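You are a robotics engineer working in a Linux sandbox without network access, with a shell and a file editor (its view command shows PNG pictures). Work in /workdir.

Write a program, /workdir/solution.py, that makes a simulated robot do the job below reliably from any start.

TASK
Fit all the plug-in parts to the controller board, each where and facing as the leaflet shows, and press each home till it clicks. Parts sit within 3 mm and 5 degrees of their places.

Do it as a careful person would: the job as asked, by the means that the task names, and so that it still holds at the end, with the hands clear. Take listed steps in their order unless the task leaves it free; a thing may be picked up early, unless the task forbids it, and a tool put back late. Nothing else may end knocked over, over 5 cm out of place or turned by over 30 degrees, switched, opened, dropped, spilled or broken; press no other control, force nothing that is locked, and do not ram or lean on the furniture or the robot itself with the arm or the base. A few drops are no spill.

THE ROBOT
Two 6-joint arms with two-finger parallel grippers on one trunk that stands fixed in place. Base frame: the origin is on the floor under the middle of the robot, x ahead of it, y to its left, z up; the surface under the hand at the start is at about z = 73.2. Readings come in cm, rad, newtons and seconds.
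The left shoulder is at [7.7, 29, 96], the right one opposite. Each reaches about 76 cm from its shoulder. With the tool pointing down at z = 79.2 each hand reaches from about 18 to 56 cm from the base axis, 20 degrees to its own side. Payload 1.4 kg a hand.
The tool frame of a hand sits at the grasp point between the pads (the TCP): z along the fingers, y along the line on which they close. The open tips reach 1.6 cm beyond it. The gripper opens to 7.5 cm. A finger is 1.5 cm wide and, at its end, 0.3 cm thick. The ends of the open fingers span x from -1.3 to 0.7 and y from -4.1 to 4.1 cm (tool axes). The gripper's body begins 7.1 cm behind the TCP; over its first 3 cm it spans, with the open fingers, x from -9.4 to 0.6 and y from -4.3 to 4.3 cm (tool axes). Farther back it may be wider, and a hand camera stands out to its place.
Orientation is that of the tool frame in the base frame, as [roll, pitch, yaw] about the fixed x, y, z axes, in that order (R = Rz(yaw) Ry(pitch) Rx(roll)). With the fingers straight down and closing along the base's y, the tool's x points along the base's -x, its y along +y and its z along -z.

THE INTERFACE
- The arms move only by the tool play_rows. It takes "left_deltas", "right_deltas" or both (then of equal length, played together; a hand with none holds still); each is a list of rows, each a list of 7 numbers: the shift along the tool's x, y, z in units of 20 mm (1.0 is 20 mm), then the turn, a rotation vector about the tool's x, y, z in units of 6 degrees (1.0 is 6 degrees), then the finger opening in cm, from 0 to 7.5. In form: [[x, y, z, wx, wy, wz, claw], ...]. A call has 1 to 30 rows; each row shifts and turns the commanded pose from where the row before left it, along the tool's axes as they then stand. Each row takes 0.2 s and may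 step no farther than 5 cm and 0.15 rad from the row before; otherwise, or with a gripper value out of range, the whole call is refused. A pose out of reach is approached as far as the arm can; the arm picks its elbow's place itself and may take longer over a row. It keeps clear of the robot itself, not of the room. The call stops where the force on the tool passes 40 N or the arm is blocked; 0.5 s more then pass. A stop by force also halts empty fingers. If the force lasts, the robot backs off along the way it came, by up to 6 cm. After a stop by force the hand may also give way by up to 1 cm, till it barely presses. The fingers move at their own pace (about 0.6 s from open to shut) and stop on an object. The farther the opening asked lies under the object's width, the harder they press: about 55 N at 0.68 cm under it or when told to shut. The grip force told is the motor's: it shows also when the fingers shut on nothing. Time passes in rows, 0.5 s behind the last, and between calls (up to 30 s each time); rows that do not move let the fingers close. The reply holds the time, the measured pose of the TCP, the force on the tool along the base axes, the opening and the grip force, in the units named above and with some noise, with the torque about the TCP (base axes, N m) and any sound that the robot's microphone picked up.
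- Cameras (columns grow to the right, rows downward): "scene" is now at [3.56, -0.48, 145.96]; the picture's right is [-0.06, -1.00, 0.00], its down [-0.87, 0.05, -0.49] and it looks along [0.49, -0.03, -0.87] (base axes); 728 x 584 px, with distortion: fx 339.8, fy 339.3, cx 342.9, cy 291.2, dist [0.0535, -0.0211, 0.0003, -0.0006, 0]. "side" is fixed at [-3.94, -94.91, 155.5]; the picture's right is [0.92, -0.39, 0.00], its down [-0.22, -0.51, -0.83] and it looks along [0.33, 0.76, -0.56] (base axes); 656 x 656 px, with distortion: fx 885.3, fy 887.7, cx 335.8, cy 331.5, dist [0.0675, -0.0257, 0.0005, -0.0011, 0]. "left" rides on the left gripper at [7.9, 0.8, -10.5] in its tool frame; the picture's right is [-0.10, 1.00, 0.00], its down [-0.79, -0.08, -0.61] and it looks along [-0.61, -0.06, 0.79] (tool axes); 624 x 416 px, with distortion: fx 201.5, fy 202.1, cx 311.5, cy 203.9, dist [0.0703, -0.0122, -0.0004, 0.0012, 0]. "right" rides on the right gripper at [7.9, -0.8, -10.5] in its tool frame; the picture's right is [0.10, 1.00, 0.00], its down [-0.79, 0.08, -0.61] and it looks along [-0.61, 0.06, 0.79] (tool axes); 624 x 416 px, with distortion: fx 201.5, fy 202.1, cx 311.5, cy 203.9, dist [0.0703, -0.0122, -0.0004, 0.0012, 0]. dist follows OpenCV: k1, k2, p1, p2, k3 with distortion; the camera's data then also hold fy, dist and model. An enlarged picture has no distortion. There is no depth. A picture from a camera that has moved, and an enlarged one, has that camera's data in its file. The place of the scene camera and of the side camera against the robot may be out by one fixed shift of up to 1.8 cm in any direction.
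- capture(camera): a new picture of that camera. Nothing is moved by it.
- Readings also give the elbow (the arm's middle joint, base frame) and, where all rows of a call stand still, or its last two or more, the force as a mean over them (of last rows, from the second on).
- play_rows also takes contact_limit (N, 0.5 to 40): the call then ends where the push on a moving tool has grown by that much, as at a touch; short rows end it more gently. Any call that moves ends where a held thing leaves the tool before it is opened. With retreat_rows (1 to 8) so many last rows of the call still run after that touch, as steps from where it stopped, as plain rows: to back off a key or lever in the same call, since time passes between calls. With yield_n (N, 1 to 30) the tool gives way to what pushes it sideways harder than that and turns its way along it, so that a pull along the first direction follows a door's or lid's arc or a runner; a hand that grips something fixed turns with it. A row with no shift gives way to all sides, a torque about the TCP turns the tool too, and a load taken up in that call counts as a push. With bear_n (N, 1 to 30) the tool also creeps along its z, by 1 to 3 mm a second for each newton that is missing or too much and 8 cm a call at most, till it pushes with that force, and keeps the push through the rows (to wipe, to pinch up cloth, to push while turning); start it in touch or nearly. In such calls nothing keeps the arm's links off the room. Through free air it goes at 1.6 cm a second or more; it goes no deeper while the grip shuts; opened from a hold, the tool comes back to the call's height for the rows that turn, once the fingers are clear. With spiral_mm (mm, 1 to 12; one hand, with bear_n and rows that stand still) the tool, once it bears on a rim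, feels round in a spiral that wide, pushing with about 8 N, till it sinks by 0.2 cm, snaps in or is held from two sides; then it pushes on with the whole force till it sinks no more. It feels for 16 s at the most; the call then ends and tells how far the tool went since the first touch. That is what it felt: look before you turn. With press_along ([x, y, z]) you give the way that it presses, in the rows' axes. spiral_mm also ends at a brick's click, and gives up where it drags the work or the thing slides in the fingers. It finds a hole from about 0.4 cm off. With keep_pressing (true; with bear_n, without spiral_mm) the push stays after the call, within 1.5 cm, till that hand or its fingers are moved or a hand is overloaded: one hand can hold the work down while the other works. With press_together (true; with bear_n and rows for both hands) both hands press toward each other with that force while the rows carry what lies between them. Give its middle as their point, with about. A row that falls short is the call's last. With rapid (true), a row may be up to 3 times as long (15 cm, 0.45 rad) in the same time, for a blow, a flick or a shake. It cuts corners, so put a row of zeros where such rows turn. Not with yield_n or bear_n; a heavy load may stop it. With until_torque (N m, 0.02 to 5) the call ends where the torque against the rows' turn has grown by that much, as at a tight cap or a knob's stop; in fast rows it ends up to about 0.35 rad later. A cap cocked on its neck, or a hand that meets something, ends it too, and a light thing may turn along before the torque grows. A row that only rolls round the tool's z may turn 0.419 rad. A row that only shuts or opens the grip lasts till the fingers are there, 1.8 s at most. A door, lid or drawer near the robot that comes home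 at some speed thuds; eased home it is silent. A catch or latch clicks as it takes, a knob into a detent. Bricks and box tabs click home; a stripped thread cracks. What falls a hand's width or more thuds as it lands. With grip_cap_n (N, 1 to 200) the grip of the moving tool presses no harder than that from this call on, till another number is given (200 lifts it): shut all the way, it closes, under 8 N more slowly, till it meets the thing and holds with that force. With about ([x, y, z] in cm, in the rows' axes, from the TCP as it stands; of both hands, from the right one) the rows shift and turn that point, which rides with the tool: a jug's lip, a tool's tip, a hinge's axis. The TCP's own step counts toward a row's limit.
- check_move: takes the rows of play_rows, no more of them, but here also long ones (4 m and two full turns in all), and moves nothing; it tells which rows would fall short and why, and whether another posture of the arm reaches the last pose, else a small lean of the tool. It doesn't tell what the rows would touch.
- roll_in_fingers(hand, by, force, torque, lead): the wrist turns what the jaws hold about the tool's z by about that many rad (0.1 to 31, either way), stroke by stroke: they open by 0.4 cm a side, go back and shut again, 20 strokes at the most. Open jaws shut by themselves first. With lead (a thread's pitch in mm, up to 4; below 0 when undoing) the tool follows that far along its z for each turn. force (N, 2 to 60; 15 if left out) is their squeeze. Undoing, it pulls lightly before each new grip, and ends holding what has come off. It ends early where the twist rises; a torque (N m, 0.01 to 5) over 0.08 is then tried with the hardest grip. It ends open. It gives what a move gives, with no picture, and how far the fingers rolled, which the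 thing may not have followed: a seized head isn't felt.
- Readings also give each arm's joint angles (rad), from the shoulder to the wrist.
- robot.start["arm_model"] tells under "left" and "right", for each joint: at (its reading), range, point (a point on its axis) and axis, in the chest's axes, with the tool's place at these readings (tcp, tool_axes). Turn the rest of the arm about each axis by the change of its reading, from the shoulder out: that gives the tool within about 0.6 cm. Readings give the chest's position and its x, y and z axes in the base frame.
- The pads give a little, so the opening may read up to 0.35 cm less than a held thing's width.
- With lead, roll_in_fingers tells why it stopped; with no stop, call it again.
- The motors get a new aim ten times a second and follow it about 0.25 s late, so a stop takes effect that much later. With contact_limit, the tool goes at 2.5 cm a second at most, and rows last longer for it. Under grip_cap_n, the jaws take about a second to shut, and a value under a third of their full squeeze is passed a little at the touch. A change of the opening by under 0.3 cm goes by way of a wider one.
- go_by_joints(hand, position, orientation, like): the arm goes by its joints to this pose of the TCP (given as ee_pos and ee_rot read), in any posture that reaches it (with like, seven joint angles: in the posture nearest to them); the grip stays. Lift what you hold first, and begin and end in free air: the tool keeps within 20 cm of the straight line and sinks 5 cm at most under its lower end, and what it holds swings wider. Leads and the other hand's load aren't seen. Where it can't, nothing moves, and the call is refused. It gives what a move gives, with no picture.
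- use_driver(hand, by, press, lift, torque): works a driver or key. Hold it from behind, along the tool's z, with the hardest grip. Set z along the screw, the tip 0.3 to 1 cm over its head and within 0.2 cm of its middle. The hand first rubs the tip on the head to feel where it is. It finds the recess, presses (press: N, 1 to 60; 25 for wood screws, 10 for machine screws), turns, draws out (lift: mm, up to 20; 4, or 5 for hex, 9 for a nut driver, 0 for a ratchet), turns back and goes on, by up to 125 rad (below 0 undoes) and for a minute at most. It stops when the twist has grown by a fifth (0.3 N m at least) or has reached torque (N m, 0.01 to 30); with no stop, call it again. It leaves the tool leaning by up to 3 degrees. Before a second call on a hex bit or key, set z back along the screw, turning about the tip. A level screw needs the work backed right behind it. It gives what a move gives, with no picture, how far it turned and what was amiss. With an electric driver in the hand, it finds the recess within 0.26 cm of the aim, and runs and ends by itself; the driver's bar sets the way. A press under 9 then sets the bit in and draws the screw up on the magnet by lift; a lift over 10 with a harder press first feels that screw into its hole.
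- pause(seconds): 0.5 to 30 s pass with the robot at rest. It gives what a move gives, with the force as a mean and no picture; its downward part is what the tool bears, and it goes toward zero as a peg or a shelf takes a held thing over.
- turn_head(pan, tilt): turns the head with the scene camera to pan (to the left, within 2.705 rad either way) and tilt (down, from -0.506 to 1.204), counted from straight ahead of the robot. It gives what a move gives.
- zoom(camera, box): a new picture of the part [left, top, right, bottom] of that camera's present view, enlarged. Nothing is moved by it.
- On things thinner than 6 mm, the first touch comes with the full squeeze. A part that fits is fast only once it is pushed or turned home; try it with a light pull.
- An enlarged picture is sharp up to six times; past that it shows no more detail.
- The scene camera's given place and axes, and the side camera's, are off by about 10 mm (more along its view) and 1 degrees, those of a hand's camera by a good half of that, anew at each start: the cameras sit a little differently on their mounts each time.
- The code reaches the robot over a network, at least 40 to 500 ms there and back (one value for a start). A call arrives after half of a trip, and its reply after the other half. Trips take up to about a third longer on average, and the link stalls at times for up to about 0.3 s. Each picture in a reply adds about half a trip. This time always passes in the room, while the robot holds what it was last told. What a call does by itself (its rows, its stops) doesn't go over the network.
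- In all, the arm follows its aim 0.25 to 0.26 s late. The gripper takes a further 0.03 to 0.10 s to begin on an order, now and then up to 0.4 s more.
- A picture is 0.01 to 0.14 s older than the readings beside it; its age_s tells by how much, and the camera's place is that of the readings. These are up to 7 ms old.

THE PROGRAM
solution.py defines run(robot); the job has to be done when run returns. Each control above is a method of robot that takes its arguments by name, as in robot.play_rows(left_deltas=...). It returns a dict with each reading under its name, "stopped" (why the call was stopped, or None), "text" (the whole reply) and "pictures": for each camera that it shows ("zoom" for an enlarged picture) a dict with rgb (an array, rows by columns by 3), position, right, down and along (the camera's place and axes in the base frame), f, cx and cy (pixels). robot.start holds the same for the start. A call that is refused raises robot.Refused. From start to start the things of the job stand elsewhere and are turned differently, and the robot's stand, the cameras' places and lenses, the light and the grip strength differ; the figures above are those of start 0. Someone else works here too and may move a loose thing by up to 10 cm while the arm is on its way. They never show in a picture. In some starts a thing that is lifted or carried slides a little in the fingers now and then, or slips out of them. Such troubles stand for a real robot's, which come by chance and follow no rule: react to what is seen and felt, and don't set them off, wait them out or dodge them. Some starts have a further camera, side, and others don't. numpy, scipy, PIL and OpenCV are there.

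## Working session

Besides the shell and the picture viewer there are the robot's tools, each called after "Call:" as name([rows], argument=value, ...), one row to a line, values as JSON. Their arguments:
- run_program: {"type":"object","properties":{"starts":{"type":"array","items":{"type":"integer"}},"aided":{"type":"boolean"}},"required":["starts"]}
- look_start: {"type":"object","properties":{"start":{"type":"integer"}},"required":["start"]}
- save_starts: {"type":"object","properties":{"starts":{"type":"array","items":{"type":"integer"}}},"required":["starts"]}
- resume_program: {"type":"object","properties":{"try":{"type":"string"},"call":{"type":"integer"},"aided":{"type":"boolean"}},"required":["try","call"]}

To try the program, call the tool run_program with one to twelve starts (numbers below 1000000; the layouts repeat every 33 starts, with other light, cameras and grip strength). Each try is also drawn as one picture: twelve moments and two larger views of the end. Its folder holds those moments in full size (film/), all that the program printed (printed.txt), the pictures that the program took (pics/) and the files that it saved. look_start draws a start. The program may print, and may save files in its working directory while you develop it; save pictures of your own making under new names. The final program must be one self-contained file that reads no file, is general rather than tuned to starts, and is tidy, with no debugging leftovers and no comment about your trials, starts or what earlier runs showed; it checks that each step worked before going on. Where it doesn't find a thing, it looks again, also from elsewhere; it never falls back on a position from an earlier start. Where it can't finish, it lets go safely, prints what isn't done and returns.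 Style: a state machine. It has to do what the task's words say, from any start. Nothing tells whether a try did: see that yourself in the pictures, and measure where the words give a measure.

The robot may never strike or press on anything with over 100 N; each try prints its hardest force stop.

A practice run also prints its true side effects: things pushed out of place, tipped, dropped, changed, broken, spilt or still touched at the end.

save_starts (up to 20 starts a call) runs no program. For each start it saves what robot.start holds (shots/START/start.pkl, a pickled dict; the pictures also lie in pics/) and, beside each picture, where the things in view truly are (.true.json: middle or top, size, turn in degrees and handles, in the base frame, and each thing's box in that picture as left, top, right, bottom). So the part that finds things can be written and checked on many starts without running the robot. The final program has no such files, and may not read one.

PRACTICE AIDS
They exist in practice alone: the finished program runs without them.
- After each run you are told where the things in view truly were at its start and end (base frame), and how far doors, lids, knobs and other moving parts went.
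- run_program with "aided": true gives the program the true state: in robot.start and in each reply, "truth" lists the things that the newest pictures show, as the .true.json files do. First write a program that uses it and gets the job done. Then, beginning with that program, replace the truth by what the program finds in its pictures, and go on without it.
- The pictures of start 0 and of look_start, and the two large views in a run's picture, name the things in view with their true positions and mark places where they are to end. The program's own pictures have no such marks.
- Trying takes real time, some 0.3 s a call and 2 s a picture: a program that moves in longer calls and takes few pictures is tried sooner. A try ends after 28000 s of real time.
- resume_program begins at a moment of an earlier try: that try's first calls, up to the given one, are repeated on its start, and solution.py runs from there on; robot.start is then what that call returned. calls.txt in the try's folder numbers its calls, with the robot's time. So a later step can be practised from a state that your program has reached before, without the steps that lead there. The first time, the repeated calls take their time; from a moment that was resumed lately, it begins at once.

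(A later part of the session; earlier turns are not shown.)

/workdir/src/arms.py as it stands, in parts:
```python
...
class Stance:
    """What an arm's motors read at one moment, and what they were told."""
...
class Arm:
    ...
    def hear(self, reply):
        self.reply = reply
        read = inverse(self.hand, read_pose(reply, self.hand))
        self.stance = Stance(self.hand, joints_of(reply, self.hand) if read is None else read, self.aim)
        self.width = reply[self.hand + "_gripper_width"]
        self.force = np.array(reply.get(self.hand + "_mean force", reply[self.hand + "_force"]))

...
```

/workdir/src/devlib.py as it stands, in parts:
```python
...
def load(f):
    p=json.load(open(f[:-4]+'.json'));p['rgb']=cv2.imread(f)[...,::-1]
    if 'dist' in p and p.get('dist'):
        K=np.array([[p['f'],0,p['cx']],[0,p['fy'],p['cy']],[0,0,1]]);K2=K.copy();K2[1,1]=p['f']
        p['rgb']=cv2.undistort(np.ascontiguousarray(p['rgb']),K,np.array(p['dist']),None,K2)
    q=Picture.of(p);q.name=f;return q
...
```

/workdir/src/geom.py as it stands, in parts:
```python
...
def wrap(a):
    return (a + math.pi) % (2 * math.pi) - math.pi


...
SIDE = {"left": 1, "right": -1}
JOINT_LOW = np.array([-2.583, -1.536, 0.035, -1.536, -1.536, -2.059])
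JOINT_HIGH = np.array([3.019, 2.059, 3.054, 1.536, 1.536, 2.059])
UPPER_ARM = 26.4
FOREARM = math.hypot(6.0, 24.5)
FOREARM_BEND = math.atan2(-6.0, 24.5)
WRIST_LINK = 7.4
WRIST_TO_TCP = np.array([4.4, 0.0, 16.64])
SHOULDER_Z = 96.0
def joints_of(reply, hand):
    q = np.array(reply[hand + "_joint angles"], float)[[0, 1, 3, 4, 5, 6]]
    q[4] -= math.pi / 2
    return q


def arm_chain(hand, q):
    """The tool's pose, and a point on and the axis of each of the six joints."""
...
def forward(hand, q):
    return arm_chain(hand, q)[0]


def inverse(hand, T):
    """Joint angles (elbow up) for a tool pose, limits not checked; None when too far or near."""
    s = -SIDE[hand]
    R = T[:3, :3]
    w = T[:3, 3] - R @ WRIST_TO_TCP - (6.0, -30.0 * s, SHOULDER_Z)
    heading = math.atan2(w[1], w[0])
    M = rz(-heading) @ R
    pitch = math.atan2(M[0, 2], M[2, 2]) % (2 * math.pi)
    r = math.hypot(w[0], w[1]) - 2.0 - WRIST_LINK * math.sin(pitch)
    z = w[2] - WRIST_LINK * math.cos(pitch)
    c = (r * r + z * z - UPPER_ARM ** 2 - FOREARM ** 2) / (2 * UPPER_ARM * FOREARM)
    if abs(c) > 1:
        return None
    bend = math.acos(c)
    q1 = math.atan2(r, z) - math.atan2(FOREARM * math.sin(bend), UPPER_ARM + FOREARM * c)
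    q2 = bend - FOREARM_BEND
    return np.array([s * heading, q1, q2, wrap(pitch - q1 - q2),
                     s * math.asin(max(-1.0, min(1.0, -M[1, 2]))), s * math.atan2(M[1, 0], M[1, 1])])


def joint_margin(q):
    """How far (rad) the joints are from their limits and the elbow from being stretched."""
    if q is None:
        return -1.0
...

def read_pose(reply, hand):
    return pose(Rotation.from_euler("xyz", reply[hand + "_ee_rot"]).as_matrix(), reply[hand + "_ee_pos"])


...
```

```bash
cd /workdir; cat src/devlib.py src/devs.py src/exp2.py; cat dump.py; cat solution.py; ls runs; python3 dump.py 0
```

```text
from vision import *
import json,glob,pickle,os
np.set_printoptions(precision=3,suppress=True,linewidth=170)
def load(f):
    p=json.load(open(f[:-4]+'.json'));p['rgb']=cv2.imread(f)[...,::-1]
    if 'dist' in p and p.get('dist'):
        K=np.array([[p['f'],0,p['cx']],[0,p['fy'],p['cy']],[0,0,1]]);K2=K.copy();K2[1,1]=p['f']
        p['rgb']=cv2.undistort(np.ascontiguousarray(p['rgb']),K,np.array(p['dist']),None,K2)
    q=Picture.of(p);q.name=f;return q
def logpics(run):
    L=[e for e in pickle.load(open(run+'/log.pkl','rb')) if e['reply']['pictures']]
    F=sorted(f for f in glob.glob(run+'/pics/*.png') if not os.path.basename(f).startswith('000'))
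    assert len(L)==len(F),(len(L),len(F))
    return list(zip(L,F))
def overlay(items,pic,scale=2,crop=True,pad=15,size=None):
    pts=[]
    for m,C in items:
        e=Edges(m,pic,C,2.5);pts.append(pic.project(apply(C,e.P)))
    uv=np.vstack(pts)
    if crop and len(uv):
        lo=np.maximum(uv.min(0)-pad,0).astype(int);hi=np.minimum(uv.max(0)+pad,pic.size).astype(int)
    else: lo=np.zeros(2,int);hi=pic.size
    if size: scale=size/max(hi-lo)
    im=cv2.resize(pic.rgb[lo[1]:hi[1],lo[0]:hi[0],::-1],None,fx=scale,fy=scale,interpolation=cv2.INTER_CUBIC)
    im=(255*(im/255.)**0.8).astype(np.uint8)
    for k,p in enumerate(pts):
        for q in ((p-lo+.5)*scale-.5): cv2.circle(im,(int(q[0]*16),int(q[1]*16)),10,[(0,255,255),(255,0,255),(255,255,0),(0,0,255)][k%4],-1,cv2.LINE_AA,4)
    return im
def montage(ims,cols,out='/workdir/tmp/m.jpg',labels=None):
    H=max(i.shape[0] for i in ims);W=max(i.shape[1] for i in ims)
    rows=(len(ims)+cols-1)//cols;M=np.zeros((rows*H,cols*W,3),np.uint8)
    for k,i in enumerate(ims):
        M[k//cols*H:k//cols*H+i.shape[0],k%cols*W:k%cols*W+i.shape[1]]=i
        if labels: cv2.putText(M,str(labels[k]),(k%cols*W+3,k//cols*H+13),0,0.45,(255,255,255),1,cv2.LINE_AA)
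    cv2.imwrite(out,M,[cv2.IMWRITE_JPEG_QUALITY,90])
def param_fit(make,th,sig,pics,Cs,reaches=(4,3,2,2,2,2),pixels=3.):
    """joint fit of model parameters and poses"""
    names=[k for k in th if sig.get(k,sig['*'])>0];th=dict(th);th0=dict(th);Cs=list(Cs);n=len(names)
    for reach in reaches:
        m=make(th);ms=[make({**th,k:th[k]+1e-3}) for k in names]
        data=[]
        for p,C in zip(pics,Cs):
            e=Edges(m,p,C,pixels);data.append((e,e.search(p,C,reach),np.array([(mm.points(e.box,e.place)-e.P)/1e-3 for mm in ms])))
        d=np.zeros(n)
        for it in range(3):
            N=n+6*len(pics);H=np.zeros((N,N));b=np.zeros(N);rs=[]
            for i,(p,(e,(found,normal,clear),dP)) in enumerate(zip(pics,data)):
                C=Cs[i];miss,J=edge_system(p,apply(C,e.P+np.tensordot(d,dP,1)),found,normal,apply(C,m.centre))
                Jt=np.einsum('kc,nkc->kn',J[:,3:]@C[:3,:3],dP);JJ=np.hstack([Jt,J]);w=e.weight*clear/(1+(miss/max(.7,reach*.35))**2)**2
                ix=np.r_[np.arange(n),n+6*i+np.arange(6)];H[np.ix_(ix,ix)]+=JJ.T@(JJ*w[:,None]);b[ix]+=JJ.T@(miss*w);rs.append(np.sqrt(np.sum(w*miss**2)/w.sum()))
            for j,k in enumerate(names):
                s=sig.get(k,sig['*']);H[j,j]+=1/s**2;b[j]+=(th0[k]-th[k]-d[j])/s**2
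            H[np.arange(n,N),np.arange(n,N)]+=1
            x=np.linalg.solve(H,b);d+=x[:n]
            for i in range(len(pics)): Cs[i]=shifted(turned(Cs[i],x[n+6*i:n+6*i+3],apply(Cs[i],m.centre)),x[n+6*i+3:n+6*i+6])
        for j,k in enumerate(names): th[k]+=d[j]
    sd=np.sqrt(np.diag(np.linalg.inv(H)))[:n]
    print(' '.join('%s=%.3f(%d)'%(k,th[k],1000*s) for k,s in zip(names,sd)));print('rms',np.array(rs).round(2))
    return th,Cs
from devlib import *
from scene import *
def survey_dir(s):
    return sorted(glob.glob(f'/workdir/runs/006_start{s}')+glob.glob(f'/workdir/runs/022_start{s}'))[0]
LAY=[0,1,2,3,4,5,6,7,8,9,10,11,13,17]
def mosaic(s): return stitch([load(f) for f in sorted(glob.glob(survey_dir(s)+'/pics/*zoom.png'))])
def truth(s): return json.load(open(f'/workdir/shots/{s%33}/pics/000_scene.true.json'))['things']
def prepared(s):
    fn=f'/workdir/tmp/sv{s}.pkl'
    if not os.path.exists(fn):
        p=mosaic(s);f=find_board(p);pickle.dump((p.rgb,p.f,p.c,p.T,f.T),open(fn,'wb'))
    rgb,f,c,T,C=pickle.load(open(fn,'rb'))
    card=[t for t in truth(s) if t['name']=='memory card'][0]['centre']
    B=pose(rz(-np.pi/2),[card[0]-7.3,card[1]-29.0,75.26])
    return Picture(rgb,f,*c,T),C,B
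def bench_of(s):
    p,C,B=prepared(s);p.balance(white_gains(p,C));cam=B@inv(C)
    return p,cam,Bench(p,cam,B)
from arms import *
import pickle,time
np.set_printoptions(precision=2,suppress=True,linewidth=160)
PARK=np.array([-0.8,-0.1,1.75,1.25,0,0])
def down(yaw=0,lean=0,side=0): return rz(np.radians(yaw))@ry(np.pi-np.radians(lean))@rx(np.radians(side))
def sounds(t): return [l for l in t.split('\n') if 'sound' in l or 'click' in l or 'stop' in l]
class E:
    def __init__(s,robot,board):
        s.r=robot;s.a={h:Arm(robot,h) for h in SIDE};s.cal=Calibration(list(s.a.values()),board);s.log=[];s.t0=time.time()
        for a in s.a.values(): a.jump(PARK)
    def look(s,a,p=None,z=3.,tag='',**k):
        pic=a.look(p,z);s.log.append(dict(tag=tag,hand=a.hand,stance=pic.stance,width=pic.width,reply=dict(pictures=1),**k));return pic
    def save(s):
        pickle.dump(s.log,open('log.pkl','wb'));pickle.dump(({h:(a.errors,a.mount) for h,a in s.a.items()},s.cal.board),open('cal.pkl','wb'));print('real s',time.time()-s.t0)
    def view(s,a,P,R,d):
        M=a.mount;return pose(R,np.array(P)-R@(M[:3,3]+M[:3,2]*d))
    def calibrate(s,h):
        a=s.a[h];sg=SIDE[h];B=s.cal.board[:3,3];pics=[]
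        for i,(y,l,sd) in enumerate(((30,5,0),(110,-10,15),(60,25,-20),(-30,10,15),(0,-15,-10))):
            T=s.view(a,B,down(-sg*y,l,sg*sd),27);q=a.solve(T)
            if joint_margin(q)<.05: print('skip',i);continue
            if i==0: a.move([a.solve(pose(down(-sg*y),[30,sg*20,92]))],pace=2)
            a.move([q],pace=2,rest=2);p=s.look(a,None,2.6,'cal')
            if not pics: print(a.find_fingers([p]));a.add_fingers(p)
            C=inv(a.camera())@s.cal.board
            r=find_near(BOARD,p,C,90 if len(pics)<2 else 25,(-.15,-.1,-.05,0,.05,.1,.15) if not pics else (0,));pics.append(p)
            er=pose_error(r.T,C,BOARD.centre);print('cal',round(r.support,2),np.degrees(er[:3]),er[3:])
            if r.support>.45: s.cal.add(a,p,r)
    def reach(s,a,T,n=2,tol=.1,**k):
        a.move(a.line(T),**k)
        for i in range(n):
            if np.linalg.norm(a.tool[:3,3]-T[:3,3])<tol: break
            a.move([a.solve(T)])
    def see(s,a,m,T,z=4,rad=40,tag='part',pri=information(.05,[5,5,.3])):
        p=s.look(a,apply(T,m.centre),z,tag);r=find_near(m,p,inv(a.camera())@T,rad,(0,),pri)
        T2=a.camera()@r.T;er=pose_error(T2,T,m.centre);print(tag,round(r.support,2),np.degrees(er[:3]),er[3:]);return T2
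    def both(s,a,m,H,z=4,tag='both',rad=25):
        p=s.look(a,a.tool[:3,3]+a.tool[:3,2]*2,z,tag)
        r=fit(m,[(p,np.eye(4))],H,(8,5,3,2,2),(H,information(.03,.1)));p.blockers.append((m,r.T))
        C=inv(a.camera())@s.cal.board;b=find_near(BOARD,p,C,rad,(0,),information(.004,.2))
        s.log[-1].update(part=r.T,board=b.T)
        return inv(b.T)@r.T,r.T,b,r
    def land(s,a,H,B,goal,tol=.04):
        """H part in camera, B board pose as now seen, goal pose on board at touch"""
        G=B@goal;n=[0]
        def state():
            T=a.camera()@H;J=point_jacobian(a.hand,a.joints,T[:3,3]);slide=J[:2]-np.outer(J[:2,1]/J[2,1],J[2])
            d=T[:3,3]-G[:3,3];return d[:2]-J[:2,1]/J[2,1]*d[2],slide,d[2],J
        def wanted():
            miss,slide,h,J=state();c=np.zeros(6);c[3:5]=np.linalg.solve(slide[:,3:5],-miss);n[0]+=1
            return np.where(np.abs(c)*np.linalg.norm(slide,axis=0)>tol,c,0)
        ok=a.creep(wanted);miss,slide,h,J=state()
        q=a.joints;q[1]+=-h/J[2,1];aim=a.stance.read+np.clip(a.aim-a.stance.read,*(0.6*a.lag));aim[1]=a.motor_angles(q)[1]+a.lead(np.ones(6))[1]-.25/J[2,1]
        a.play([aim]*2)
        return ok,n[0],miss,h,q
import json,glob,sys,pickle
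for s in map(int,sys.argv[1:]):
    d=json.load(open(f'shots/{s}/pics/000_scene.true.json'))
    st=pickle.load(open(f'shots/{s}/start.pkl','rb'))
    print('== start',s,list(st['pictures']), st['left_ee_pos'],st['right_ee_pos'], st['head pan, tilt'])
    for t in d['things']:
        print('  %-18s'%t['name'],t['centre'],t['size'],t['yaw'],t['tilt'],t['foot_top_z'],{k:v for k,v in t.items() if k not in('name','centre','size','yaw','tilt','foot_top_z','box')} or '')
import sys;sys.path.insert(0,'/workdir/src')
from geom import *
def run(robot):
    for hand in SIDE:
        T=forward(hand,[-0.8,-0.1,1.75,1.25,0,0])
        robot.go_by_joints(hand=hand,position=list(T[:3,3]),orientation=list(Rotation.from_matrix(T[:3,:3]).as_euler('xyz')))
    robot.turn_head(pan=0,tilt=1.05)
    c=robot.capture(camera='scene')['pictures']['scene']
    half=np.array(c['rgb'].shape[1::-1])/1650/2
    for v,us in ((-.135,(-.57,-.16,.25,.66)),(.2,(-.6,-.19,.22,.63))):
        for u in us:
            m=np.array([u,v]);box=np.concatenate([m-half,m+half])*c['f']+[c['cx'],c['cy']]*2
            robot.zoom(camera='scene',box=box.round().astype(int).tolist())
003_start1
004_start0
005_start13
005_start17
005_start2
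005_start3
006_start0
006_start13
006_start17
006_start2
007_start0
008_start0
009_start0
010_start0
011_start0
012_start0
013_start0
014_start0
015_start35
016_start0
017_start0
018_start0
019_start0
020_start0
021_start0
022_start1
022_start10
022_start11
022_start3
022_start4
022_start5
022_start6
022_start7
022_start8
022_start9
== start 0 ['scene', 'right', 'left', 'side'] [30.64, 12.71, 100.38] [31.9, -10.18, 95.78] [-0.059, 1.063]
  stepper driver     [36.1, 13.1, 74.3] [1.5, 2.0, 2.3] -87.0 0 [73.2, 75.5] 
  stepper driver     [49.2, -4.5, 75.4] [1.5, 2.0, 2.3] -175.0 0 [74.3, 76.6] 
  stepper driver     [59.4, 1.1, 74.3] [1.5, 2.0, 2.3] -116.0 0 [73.2, 75.5] 
  stepper driver     [44.2, 5.0, 75.3] [1.5, 2.0, 2.3] 64.0 0 [74.1, 76.4] 
  processor module   [40.1, -1.6, 75.2] [5.1, 2.1, 1.8] -126.0 1 [74.3, 76.1] 
  relay              [34.2, 1.8, 74.9] [1.6, 2.3, 3.4] 76.0 0 [73.2, 76.6] 
  memory card        [54.8, 28.0, 75.0] [2.4, 0.2, 3.2] -90.0 2 [73.4, 76.6] 
  terminal plug      [37.1, -22.4, 74.2] [2.1, 1.5, 2.1] -21.0 0 [73.2, 75.3] 
  terminal plug      [59.2, -3.9, 74.2] [1.6, 1.5, 2.1] 90.0 180 [73.2, 75.3] 
  terminal plug      [29.4, -14.1, 74.2] [1.1, 1.5, 2.1] -58.0 0 [73.2, 75.3] 
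  flat fuse          [38.2, -14.7, 73.4] [1.9, 0.5, 1.9] -4.0 87 [73.1, 73.7] 
  flat fuse          [51.3, -11.0, 74.2] [1.9, 0.5, 1.9] -49.0 87 [73.9, 74.5] 
  fan bridge         [54.1, -26.0, 75.8] [15.4, 4.4, 4.1] -90.0 0 [73.8, 77.9] 
  nozzle pack        [47.5, 44.5, 74.1] [5.6, 3.8, 1.8] -170.0 0 [73.2, 75.0] 
```

View /workdir/start0/pics/000_scene.png

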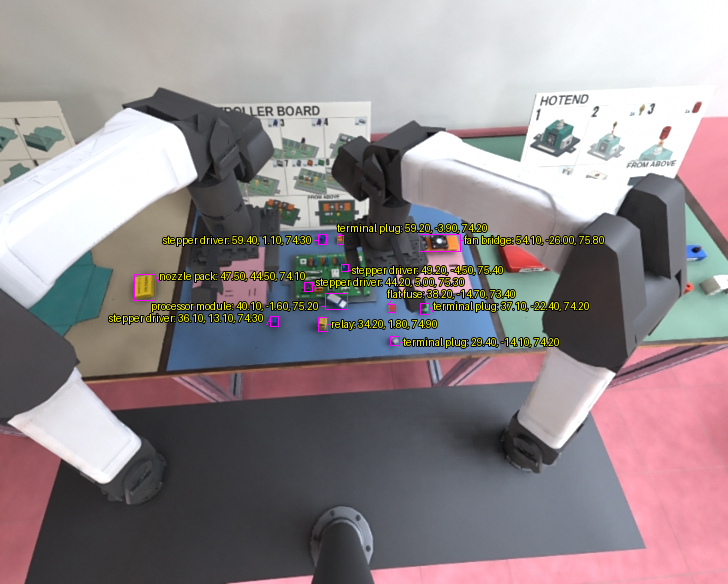

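```bash
cd /workdir; cat > tmp/cases.py <<'E'
import json,numpy as np
S={'stepper driver':'D','processor module':'CPU','relay':'R','memory card':'C','terminal plug':'P','flat fuse':'F','fan bridge':'B'}
for s in range(33):
    tr=json.load(open(f'shots/{s}/pics/000_scene.true.json'))['things']
    cs=[t for t in tr if t['name']=='memory card']
    if not cs: print(s,'nocard',len(tr));continue
    c=cs[0]['centre'];B=np.array([c[0]-7.3,c[1]-29.0])
    o=[]
    for t in tr:
        if t['name'] not in S or t['name']=='memory card':continue
        d=np.array(t['centre'][:2])-B;bx,by=-d[1],d[0];f=t['foot_top_z'][0];k=S[t['name']]
        on=abs(bx)<10.5 and abs(by)<7.6
        if on or (t['tilt']>8 and not(k=='F' and 80<t['tilt']<100)) or (k=='B' and abs(f-73.8)>.3):
            o.append('%s(%.1f,%.1f z%.1f t%d y%d)'%(k,bx,by,f,t['tilt'],t['yaw']+90))
    print(s,'B%.0f,%.0f n%d'%(*B,sum(t['name'] in S for t in tr)),' '.join(o))
E
python3 tmp/cases.py
```

```text
0 B48,-1 n13 D(3.5,1.7 z74.3 t0 y-85) D(-6.0,-3.3 z74.1 t0 y154) CPU(0.6,-7.4 z74.3 t1 y-36) P(2.9,11.7 z73.2 t180 y180) F(10.0,3.8 z73.9 t87 y41)
1 B48,-6 n13 D(5.2,-2.2 z74.1 t0 y171) R(-20.5,14.0 z73.2 t90 y248) P(37.7,-9.9 z72.8 t74 y-90)
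2 B38,4 n13 D(-10.2,-3.4 z74.0 t0 y87) CPU(-9.9,-9.2 z73.1 t27 y-65) B(12.9,2.6 z71.8 t49 y89)
3 B48,-6 n13 D(-4.8,-3.9 z74.1 t0 y106) D(-6.6,9.1 z73.1 t93 y252) B(9.8,3.8 z71.9 t41 y124)
4 B48,-1 n13 D(-3.6,12.1 z73.2 t180 y219) D(-34.2,-9.6 z72.9 t104 y-30) D(1.4,-5.6 z74.1 t0 y-6) R(-13.8,-8.2 z73.2 t90 y-31) F(-6.8,7.0 z73.9 t87 y13) B(20.9,10.0 z73.2 t0 y190)
5 B38,-1 n13 D(-3.2,-2.9 z74.1 t0 y-1) D(9.9,-2.6 z74.0 t0 y53)
6 B42,-6 n13 D(-9.0,-6.2 z74.3 t1 y149) F(-9.7,0.1 z73.9 t87 y92)
7 B42,4 n13 D(-8.1,-1.8 z74.1 t0 y256) D(-1.5,-3.7 z74.1 t0 y84) B(11.2,6.9 z73.2 t2 y267)
8 B42,-1 n13 D(-9.5,3.6 z74.1 t1 y-55) D(-4.8,-3.9 z74.1 t0 y104)
9 B52,-11 n13 D(-35.5,2.6 z73.1 t93 y121) D(4.7,-13.7 z73.1 t93 y256)
10 B38,-6 n13 D(10.3,-2.0 z74.0 t0 y232) P(39.9,-8.1 z73.2 t90 y193) B(9.9,-15.1 z73.2 t0 y21)
11 B48,-1 n13 D(-14.7,-4.1 z73.1 t93 y48) F(33.1,-11.7 z73.2 t180 y89) B(-1.3,-0.1 z74.0 t0 y270)
12 B42,-6 n13 D(-8.2,0.0 z74.1 t0 y-50) D(-37.7,-0.3 z72.9 t94 y0) CPU(1.4,-11.3 z73.2 t180 y153)
13 B42,-1 n13 CPU(-10.5,-2.8 z73.1 t28 y265) P(11.6,-3.3 z73.2 t180 y94) B(40.1,-2.2 z73.2 t180 y257)
14 B32,-1 n13 D(-24.7,-9.2 z73.1 t93 y-82) D(-8.9,4.1 z74.1 t0 y41) CPU(-8.3,11.3 z73.2 t180 y140) R(-40.7,-7.8 z73.2 t90 y6) P(39.7,5.5 z73.2 t90 y-70) B(9.1,-7.2 z73.2 t0 y42)
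15 B42,-11 n13 D(9.4,-5.0 z74.1 t0 y113) CPU(-9.4,9.0 z73.1 t27 y-33)
16 B42,-6 n13 P(10.4,1.1 z74.0 t0 y138)
17 B42,-11 n13 D(8.3,1.4 z74.1 t0 y257) R(-3.0,-10.0 z73.2 t90 y-33) B(12.0,-11.2 z71.8 t59 y70)
18 B38,-16 n13 D(6.3,-3.2 z74.1 t0 y35) D(-37.4,-0.3 z73.0 t11 y269) F(-0.1,-8.5 z72.9 t69 y126)
19 B48,4 n13 CPU(-4.4,8.8 z73.1 t14 y269) P(26.0,-9.5 z73.2 t90 y204) B(15.5,10.9 z73.2 t0 y0)
20 B42,4 n13 D(7.4,-3.1 z74.1 t0 y-65) B(19.3,-13.9 z73.2 t0 y154)
21 B48,-11 n13 CPU(-40.4,1.4 z73.2 t180 y73) B(20.8,-11.5 z73.2 t0 y145)
22 B38,-11 n13 D(6.7,-7.0 z74.0 t0 y219) R(-40.3,-7.3 z73.2 t90 y73) P(37.9,-6.7 z72.9 t81 y18) B(14.0,5.0 z73.2 t0 y92)
23 B38,-1 n13 D(-10.1,1.8 z74.0 t0 y255) CPU(-13.8,-2.0 z73.0 t165 y39) B(32.4,13.3 z73.2 t0 y14)
24 B42,-1 n13 D(8.8,-2.9 z74.3 t0 y98) B(39.8,-6.9 z73.2 t180 y-89)
25 B42,4 n13 D(-7.9,-1.0 z74.1 t0 y164) D(5.9,5.7 z74.1 t0 y-57) P(12.8,3.4 z73.2 t90 y217) B(3.8,-13.6 z73.2 t0 y-2)
26 B38,-6 n13 D(-41.7,-5.4 z73.2 t180 y179) P(15.0,1.5 z73.2 t90 y177) F(-0.6,7.2 z73.9 t90 y155) B(34.0,10.6 z73.2 t0 y-17)
27 B48,-1 n13 B(31.3,12.8 z73.0 t1 y159)
28 B42,4 n13 D(1.0,-2.9 z74.1 t0 y257) D(-4.5,-5.5 z74.1 t0 y-85)
29 B38,-1 n13 R(-37.4,12.2 z73.2 t90 y171) P(35.1,-5.5 z73.2 t90 y194) B(7.3,-8.4 z73.2 t0 y20)
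30 B48,-1 n13 D(8.4,1.2 z74.3 t0 y232) CPU(-11.5,7.8 z73.1 t27 y-15)
31 B48,-1 n13 D(10.3,-4.8 z74.0 t0 y79) D(-1.0,-2.4 z74.1 t0 y180) B(26.1,-18.0 z73.2 t0 y181)
32 B42,-1 n13 D(-9.2,-4.7 z74.3 t0 y97) F(1.8,7.0 z73.9 t87 y236) B(33.8,14.2 z73.2 t0 y3)
```

```bash
cd /workdir; python3 - <<'E'
import re
s=open('src/geom.py').read()
a=s.index('def inverse(hand, T):');b=s.index('def read_pose')
s=s[:a]+'''def inverse(hand, T):
    """Joint angles (elbow up) for one or many tool poses. Limits aren't checked; out of reach the elbow is stretched."""
    s = -SIDE[hand]
    R = T[..., :3, :3]
    x, y, z = np.moveaxis(T[..., :3, 3] - R @ WRIST_TO_TCP - (6.0, -30.0 * s, SHOULDER_Z), -1, 0)
    heading = np.arctan2(y, x)
    cos, sin = np.cos(heading)[..., None], np.sin(heading)[..., None]
    out, across = cos * R[..., 0, :] + sin * R[..., 1, :], cos * R[..., 1, :] - sin * R[..., 0, :]
    pitch = np.arctan2(out[..., 2], R[..., 2, 2]) % (2 * math.pi)
    r, z = np.hypot(x, y) - 2.0 - WRIST_LINK * np.sin(pitch), z - WRIST_LINK * np.cos(pitch)
    bend = np.arccos(np.clip((r * r + z * z - UPPER_ARM ** 2 - FOREARM ** 2) / (2 * UPPER_ARM * FOREARM), -1, 1))
    q1 = np.arctan2(r, z) - np.arctan2(FOREARM * np.sin(bend), UPPER_ARM + FOREARM * np.cos(bend))
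    q2 = bend - FOREARM_BEND
    return np.stack([s * heading, q1, q2, wrap(pitch - q1 - q2), s * np.arcsin(np.clip(-across[..., 2], -1, 1)),
                     s * np.arctan2(across[..., 0], across[..., 1])], -1)


def joint_margin(q):
    """How far (rad) the joints are from their limits and the elbow from being stretched."""
    return np.minimum(np.minimum(q - JOINT_LOW, JOINT_HIGH - q).min(-1), 0.5 * (q[..., 2] + FOREARM_BEND - 0.2))


'''+s[b:]
open('src/geom.py','w').write(s)
s=open('src/arms.py').read()
s=s.replace('''        read = inverse(self.hand, read_pose(reply, self.hand))
        self.stance = Stance(self.hand, joints_of(reply, self.hand) if read is None else read, self.aim)
''','''        coarse, fine = joints_of(reply, self.hand), inverse(self.hand, read_pose(reply, self.hand))
        self.stance = Stance(self.hand, fine if np.abs(fine - coarse).max() < 0.004 else coarse, self.aim)
''')
open('src/arms.py','w').write(s)
E
cat > tmp/t.py <<'E'
import sys;sys.path.insert(0,'/workdir/src')
from devlib import *
L=pickle.load(open('/workdir/runs/009_start0/log.pkl','rb'))
print({k:v for k,v in L[3]['reply'].items() if k not in('pictures','text')})
rng=np.random.default_rng(0)
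q=rng.uniform(JOINT_LOW,JOINT_HIGH,(2000,6))*.6+[0,.2,.5,0,0,0]
for h in SIDE:
    T=np.array([forward(h,x) for x in q]);e=np.abs(inverse(h,T)-q).max(1);print((e>1e-6).mean(),inverse(h,T[0]),q[0],joint_margin(q[0]))
E
python3 tmp/t.py; ls runs/016_start0 runs/020_start0; cat runs/016_start0/printed.txt | head -50
```

```text
{'stopped': None, 'taken': ''}
0.0585 [ 0.591 -0.14   0.595 -0.891  0.577  1.02 ] [ 0.591 -0.14   0.595 -0.891  0.577  1.02 ] 0.07752421669892498
0.0585 [ 0.591 -0.14   0.595 -0.891  0.577  1.02 ] [ 0.591 -0.14   0.595 -0.891  0.577  1.02 ] 0.07752421669892498
runs/016_start0:
cal.pkl
calls.txt
film
film.png
log.pkl
pics
printed.txt
solution.py

runs/020_start0:
cal.pkl
calls.txt
film
film.png
log.pkl
pics
printed.txt
solution.py
(np.float32(0.52259195), array([-0.4 , -0.28,  0.48]))
cal 0.78 [-0.37 -1.57  0.76] [-1.17  0.15  0.58]
skip 1
cal 0.61 [0.36 0.47 0.24] [ 0.1   0.29 -0.03]
cal 0.77 [ 0.08 -0.2  -0.3 ] [-0.13  0.06  0.08]
skip 4
part 0.83 [ 0.46 -0.04  0.06] [-0.53  0.07 -0.15]
part 0.83 [-0.34 -0.4   0.28] [ 0.03  0.01 -0.  ]
part 0.82 [ 0.4   0.84 -0.22] [-0.   -0.11  0.08]
part 0.82 [-0.1   0.31  0.09] [ 0. -0. -0.]
0 [0 0] True 7 [0.05 0.01] h 0.32 touch [0.   0.12 0.1 ] 9N [ 0.    0.04 -0.08] [0.8 0.2 0.8] [ 2. -1.  6.] 0.63 
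1 [0.06 0.  ] False 11 [-0.09  0.06] h 0.40 touch [ 0.05 -0.18 -0.02] 9N [ 0.05 -0.19 -0.04] [-0.1  0.2 -0.1] [-4.  2.  6.] 0.64 
2 [-0.1  0. ] False 11 [-0.06 -0.08] h -0.01 touch [ 0.   -0.04 -0.03] 9N [-0.   -0.07 -0.08] [ 0.2 -0.  -0.1] [-4.  1.  5.] 0.63 
3 [0.14 0.  ] True 4 [-0.03  0.01] h 0.56 touch [ 0.23 -0.04  0.4 ] 9N [ 0.09 -0.29 -0.11] [-1.2  0.   0.1] [ 2. -2.  6.] 0.63 
4 [-0.18  0.  ] True 2 [0.02 0.02] h -0.02 touch [-0.22  0.01 -0.01] 9N [-0.23 -0.01 -0.04] [0.3 0.5 0.2] [-1. -0.  4.] 0.62 
5 [0.   0.06] True 4 [-0.04  0.01] h 0.47 touch [-0.    0.07  0.01] 9N [-0.    0.01 -0.09] [-0.5  0.5 -0. ] [-3.  1.  4.] 0.64 
6 [ 0.   -0.06] True 7 [-0.01  0.05] h 0.38 touch [-0.   -0.    0.12] 9N [-0.   -0.12 -0.04] [-0.4  0.4 -0.1] [ 2. -1.  6.] 0.64 
7 [0.   0.12] True 1 [-0.   -0.04] h 0.58 touch [-0.    0.12  0.  ] 9N [-0.    0.09 -0.07] [-0.4  0.3  0. ] [0. 1. 4.] 0.63 
8 [ 0.   -0.12] True 11 [-0.    0.04] h 0.24 touch [ 0.04 -0.1   0.22] 9N [-0.03 -0.2  -0.02] [ 0.   0.1 -0.3] [0. 0. 6.] 0.64 
9 [0.   0.18] True 5 [-0.01  0.01] h 0.26 touch [-0.24  0.08 -0.03] 9N [-0.24  0.07 -0.03] [-0.2  1.   0.5] [-2.  2.  4.] 0.6 
10 [ 0.   -0.18] True 6 [-0.01 -0.03] h 0.22 touch [ 0.06 -0.38 -0.03] 9N [ 0.05 -0.39 -0.05] [-1.  -0.  -0.3] [ 3. -3.  8.] 0.63 
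11 [0.1 0.1] False 11 [-0.07  0.09] h 0.50 touch [-0.01  0.09  0.12] 9N [-0.    0.01 -0.03] [0.1 0.3 0.1] [ 1. -1.  4.] 0.63 
12 [-0.08 -0.08] True 1 [-0.03 -0.02] h 0.54 touch [ 0.   -0.    0.02] 9N [ 0.   -0.04 -0.04] [-0.3 -0.7 -0.1] [ 1. -0.  4.] 0.63 
13 [0 0] True 2 [0.01 0.04] h 0.46 touch [0.07 0.13 0.31] 9N [-0.   -0.09 -0.08] [-0.4  0.1  0.4] [ 3. -2.  6.] 0.63 
F 12 [ 1.7 -1.2  7.9] 
F 14 [-3.7  2.7  9.1] 
F 16 [ 0.7 -0.1 10.6] 
F 18 [ 2.3 -0.1 12.2] 
F 20 [ 3.3 -0.8 12.9] snap
seat [-0.    0.   -0.01] [-0.05  0.24  0.17]
part 0.42 [-0.5  -0.25 -0.09] [-0.08  0.13 -0.1 ]
part 0.41 [ 0.07 -0.29  0.19] [-0.04  0.07 -0.02]
foot [43.69  5.   74.03]
[-0.08  0.15  3.12  1.  ]
width 1.0
part 0.26 [-0.12 -0.41 -0.18] [ 0.18 -0.05  0.17]
4 [ 0.06  0.12 -0.03] [-2.5  2.5 -5.1] 1.0 
8 [ 0.01  0.07 -0.03] [-2.1  0.4 -9. ] 1.0 
12 [-0.02  0.01  0.01] [  0.9  -0.1 -11. ] 1.0 
16 [-0.08 -0.06  0.01] [  0.8   0.3 -15.7] 1.0 
20 [-0.01  0.02  0.01] [ -0.9   0.3 -18.9] 1.0 
25 [-0.08  0.02  0.04] [  0.4  -0.2 -24.1] 1.0 
[ 0.59  0.28  1.98  0.29 -0.69 -0.76]
[ 0.46  0.44  1.9   0.31 -0.75  0.66]
10 [ 0.3  -0.5  -0.68] [ 0.8 -1.3  1.9] None ['stops so far']
7 [ 0.3  -0.45 -0.27] [ 0.3 -0.7  2. ] None ['stops so far']
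5 [ 0.24 -0.36 -0.46] [0.2 0.  0.9] None ['stops so far']
4 [ 0.36 -0.44  0.18] [ 0.8 -1.7  1.6] None ['stops so far']
3 [ 0.32 -0.44 -0.46] [-0.5 -0.1  1.7] None ['stops so far']
real s 267.8488094806671
```

```bash
cd /workdir; ls runs/020_start0/pics | head -30; cat runs/020_start0/solution.py 2>/dev/null | head -70; cat runs/016_start0/solution.py 2>/dev/null | head -60
```

```text
000_left.json
000_left.png
000_right.json
000_right.png
000_scene.json
000_scene.png
000_side.json
000_side.png
006_zoom.json
006_zoom.png
008_zoom.json
008_zoom.png
011_zoom.json
011_zoom.png
013_zoom.json
013_zoom.png
018_zoom.json
018_zoom.png
024_zoom.json
024_zoom.png
026_zoom.json
026_zoom.png
031_zoom.json
031_zoom.png
034_zoom.json
034_zoom.png
042_zoom.json
042_zoom.png
050_zoom.json
050_zoom.png
import sys;sys.path.insert(0,'/workdir/src')
from exp2 import *
def run(robot):
    x=E(robot,pose(rz(-np.pi/2),[47.5,-.6,75.26]));rng=np.random.default_rng(0)
    try: go(x,rng)
    finally: x.save()
def go(x,rng):
    x.calibrate('left');a=x.a['left'];B=x.cal.board
    P=pose(rz(np.radians(64)),[43.8,4.8,74.15]);m=KINDS['purple driver'].model;G=pose(down(-90,10),[0,0,2.2])@pose(None,[.25,0,-1.1])
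    a.move([a.solve(shifted(P@G,[0,0,7]))],rest=2);P=x.see(a,m,P,5,120)
    x.reach(a,shifted(P@G,[0,0,2.5]),claw=2.4);P=x.see(a,m,P,5,40);print('foot',P[:3,3],(inv(B)@P)[:3,3]);P[2,3]=74.15
    x.reach(a,P@G,pace=.3);print(inv(P)@a.tool[:,3]);a.grip(0,5);print('width',a.width);x.see(a,m,P,5,20);T=a.tool;q=a.joints
    C=apply(P,[.15,0,1.9]);c=apply(inv(T),C)
    def wrench(q,F,n=2):
        J=point_jacobian(a.hand,q,apply(forward(a.hand,q),c));aim=a.motor_angles(q)+a.lag.mean(0)+J.T@F/100/STIFFNESS
        return a.play([(a.aim+aim)/2]+[aim]*n)
    def rep(tag):
        R=inv(B)[:3,:3];print(tag,R@(apply(a.tool,c)-C),np.degrees(rotvec(a.tool@inv(T))).round(),(R@a.force).round(),a.reply['left_wrist_torque'],a.width,(a.reply['stopped'] or '')[-60:])
    for F in (15,22,28,33,37):
        wrench(q,B[:3,1]*F,4);rep(F)
        if a.reply['stopped'] or np.linalg.norm(apply(a.tool,c)-C)>.6: break
    x.look(a,None,4,'pushed');wrench(q,np.zeros(3))
    for k,ang in enumerate((10,20,0,-20,0,20,-20,20,-20,20,-20,20,-20,20,-20,0)):
        here=apply(a.tool,c);here[2]=C[2];e=(inv(B)@np.r_[here,1])[:3]
        d=unit(B[:3,:2]@[-1,(-2.8-e[1])*2])
        q2=a.solve(shifted(turned(T,[0,0,np.radians(ang)],C),here-C));wrench(q2,d*12);rep(ang)
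        if k in (1,3,9,15): x.look(a,None,4,'twist')
        if a.width<.5 or e[0]<-10.6: break
    a.grip(2.2);a.move(a.line(shifted(a.tool,[0,0,5])));x.look(a,None,4,'up')
import sys;sys.path.insert(0,'/workdir/src')
from exp2 import *
def run(robot):
    x=E(robot,pose(rz(-np.pi/2),[47.5,-.6,75.26]));rng=np.random.default_rng(0)
    try: go(x,rng)
    finally: x.save()
def go(x,rng):
    x.calibrate('left');a=x.a['left'];m=KINDS['blue driver'].model;B=x.cal.board
    P=pose(rz(np.radians(-87)),[36.1,13.1,B[2,3]-2.06]);G=pose(down(90,20),[0,0,1.75])@pose(None,[.25,0,-1.1])
    a.move([a.solve(shifted(P@G,[0,0,9]))],pace=2,rest=2);P=x.see(a,m,P,5,120)
    x.reach(a,shifted(P@G,[0,0,2.5]),claw=2.4);P=x.see(a,m,P,5,40)
    x.reach(a,P@G,pace=.3);a.grip(0,5);P=x.see(a,m,P,5,20);H=inv(a.camera())@P
    x.reach(a,shifted(a.tool,[0,0,7]),0);P=x.see(a,m,a.camera()@H,5,20);H=inv(a.camera())@P
    S=pose(None,STEPS[0][2]);M=shifted(S,[0,0,.61])
    def tool_for(rel): return B@rel@inv(a.camera_on_tool()@H)
    x.reach(a,tool_for(shifted(S,[0,0,5])),0)
    offs=[(0,0),(.06,0),(-.1,0),(.14,0),(-.18,0),(0,.06),(0,-.06),(0,.12),(0,-.12),(0,.18),(0,-.18),(.1,.1),(-.08,-.08),(0,0)]
    for i,o in enumerate(offs):
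        o=np.r_[o,0];x.reach(a,tool_for(shifted(M,o+[0,0,.45])),1,.2,pace=.5)
        rel,H,b,r=x.both(a,m,H);B=a.camera()@b.T
        ok,n,miss,h,q=x.land(a,H,B,shifted(M,o));rel,H,b,r=x.both(a,m,H);s1=rel[:3,3]-M[:3,3]
        t=a.push(q,(a.camera()@H)[:3,3],9);rel,H,b,r=x.both(a,m,H,rad=40)
        print(i,o[:2],ok,n,miss,'h %.2f'%h,'touch',s1,'9N',rel[:3,3]-M[:3,3],np.degrees(rotvec(rel)).round(1),a.force.round(),round(b.support,2),t)
        if i==len(offs)-1 or t: break
        a.push(q,(a.camera()@H)[:3,3],0,1);a.move(a.line(shifted(a.tool,[0,0,1.]),.5))
    for F in (12,14,16,18,20,22):
        t=a.push(q,(a.camera()@H)[:3,3],F);print('F',F,a.force,t)
        if t: break
    a.push(q,(a.camera()@H)[:3,3],0);rel,H,b,r=x.both(a,m,H,rad=40);print('seat',rel[:3,3]-S[:3,3],np.degrees(rotvec(rel)))
    a.grip(2.2);x.reach(a,shifted(a.tool,[0,0,6]),0)
    P=pose(rz(np.radians(64)),[43.8,4.8,74.15]);m=KINDS['purple driver'].model;G=pose(down(-90,10),[0,0,1.95])@pose(None,[.25,0,-1.1])
    a.move([a.solve(shifted(P@G,[0,0,7]))],rest=2);P=x.see(a,m,P,5,120)
    x.reach(a,shifted(P@G,[0,0,2.5]),claw=2.4);P=x.see(a,m,P,5,40);print('foot',P[:3,3])
    x.reach(a,P@G,pace=.3);print(inv(P)@a.tool[:,3]);a.grip(0,5);print('width',a.width);x.see(a,m,P,5,20);T=a.tool;q=a.joints
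    for F in (4,8,12,16,20,25):
        t=a.push(q,T[:3,3],-F);print(F,a.tool[:3,3]-T[:3,3],a.force,a.width,t);x.look(a,None,4,'pull')
        if a.tool[2,3]-T[2,3]>1.5: break
    a.move([a.solve(pose(down(-20),[34,14,88]))])
    b=x.a['right'];C=np.array([36,0,90.])
    TA=pose(down(-90,50),C);print(a.solve(TA));a.move([a.solve(TA@pose(None,[0,0,-2]))],claw=2)
    TB=pose(down(90,50)@rz(np.pi/2),C)
    if joint_margin(b.solve(TB))<0: TB=pose(down(90,50)@rz(-np.pi/2),C)
    print(b.solve(TB));b.move([b.solve(TB@pose(None,[0,0,-16]))],claw=2)
    for d in (10,7,5,4,3):
        T=TB@pose(None,[0,0,-d]);b.move(b.line(T));print(d,b.tool[:3,3]-T[:3,3],b.force,b.reply['stopped'],[k for k in b.reply if ' ' in k and not k.startswith(('left','right','chest','head'))]);x.look(b,None,2,'near')
```

```bash
cd /workdir; cat > tmp/t.py <<'E'
import sys;sys.path.insert(0,'/workdir/src')
from devlib import *
rng=np.random.default_rng(0)
q=rng.uniform(JOINT_LOW,JOINT_HIGH,(2000,6))*.6+[0,.2,.5,0,0,0]
T=np.array([forward('left',x) for x in q]);e=np.abs(inverse('left',T)-q).max(1)>1e-6
w=np.array([arm_chain('left',x)[1][4] for x in q])-[6,30,96];r=w[:,0]*np.cos(-q[:,0])+w[:,1]*np.sin(-q[:,0])
print(e.sum(),(e&(r<0)).sum(),(e&(q[:,1:4].sum(1)<0)).sum(),(e&(r>0)).sum())
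E
python3 tmp/t.py; tail -5 src/finder.py; git status 2>/dev/null | head -1
```

```text
117 117 40 0
        if max(s.edges for s in found) < 0.7:
            for sighting in (self.polish(self.climb(*c), False) for c in chosen):
                sighting.score -= 0.06
                found.append(sighting)
        return sorted(found, key=lambda s: -s.score)
```

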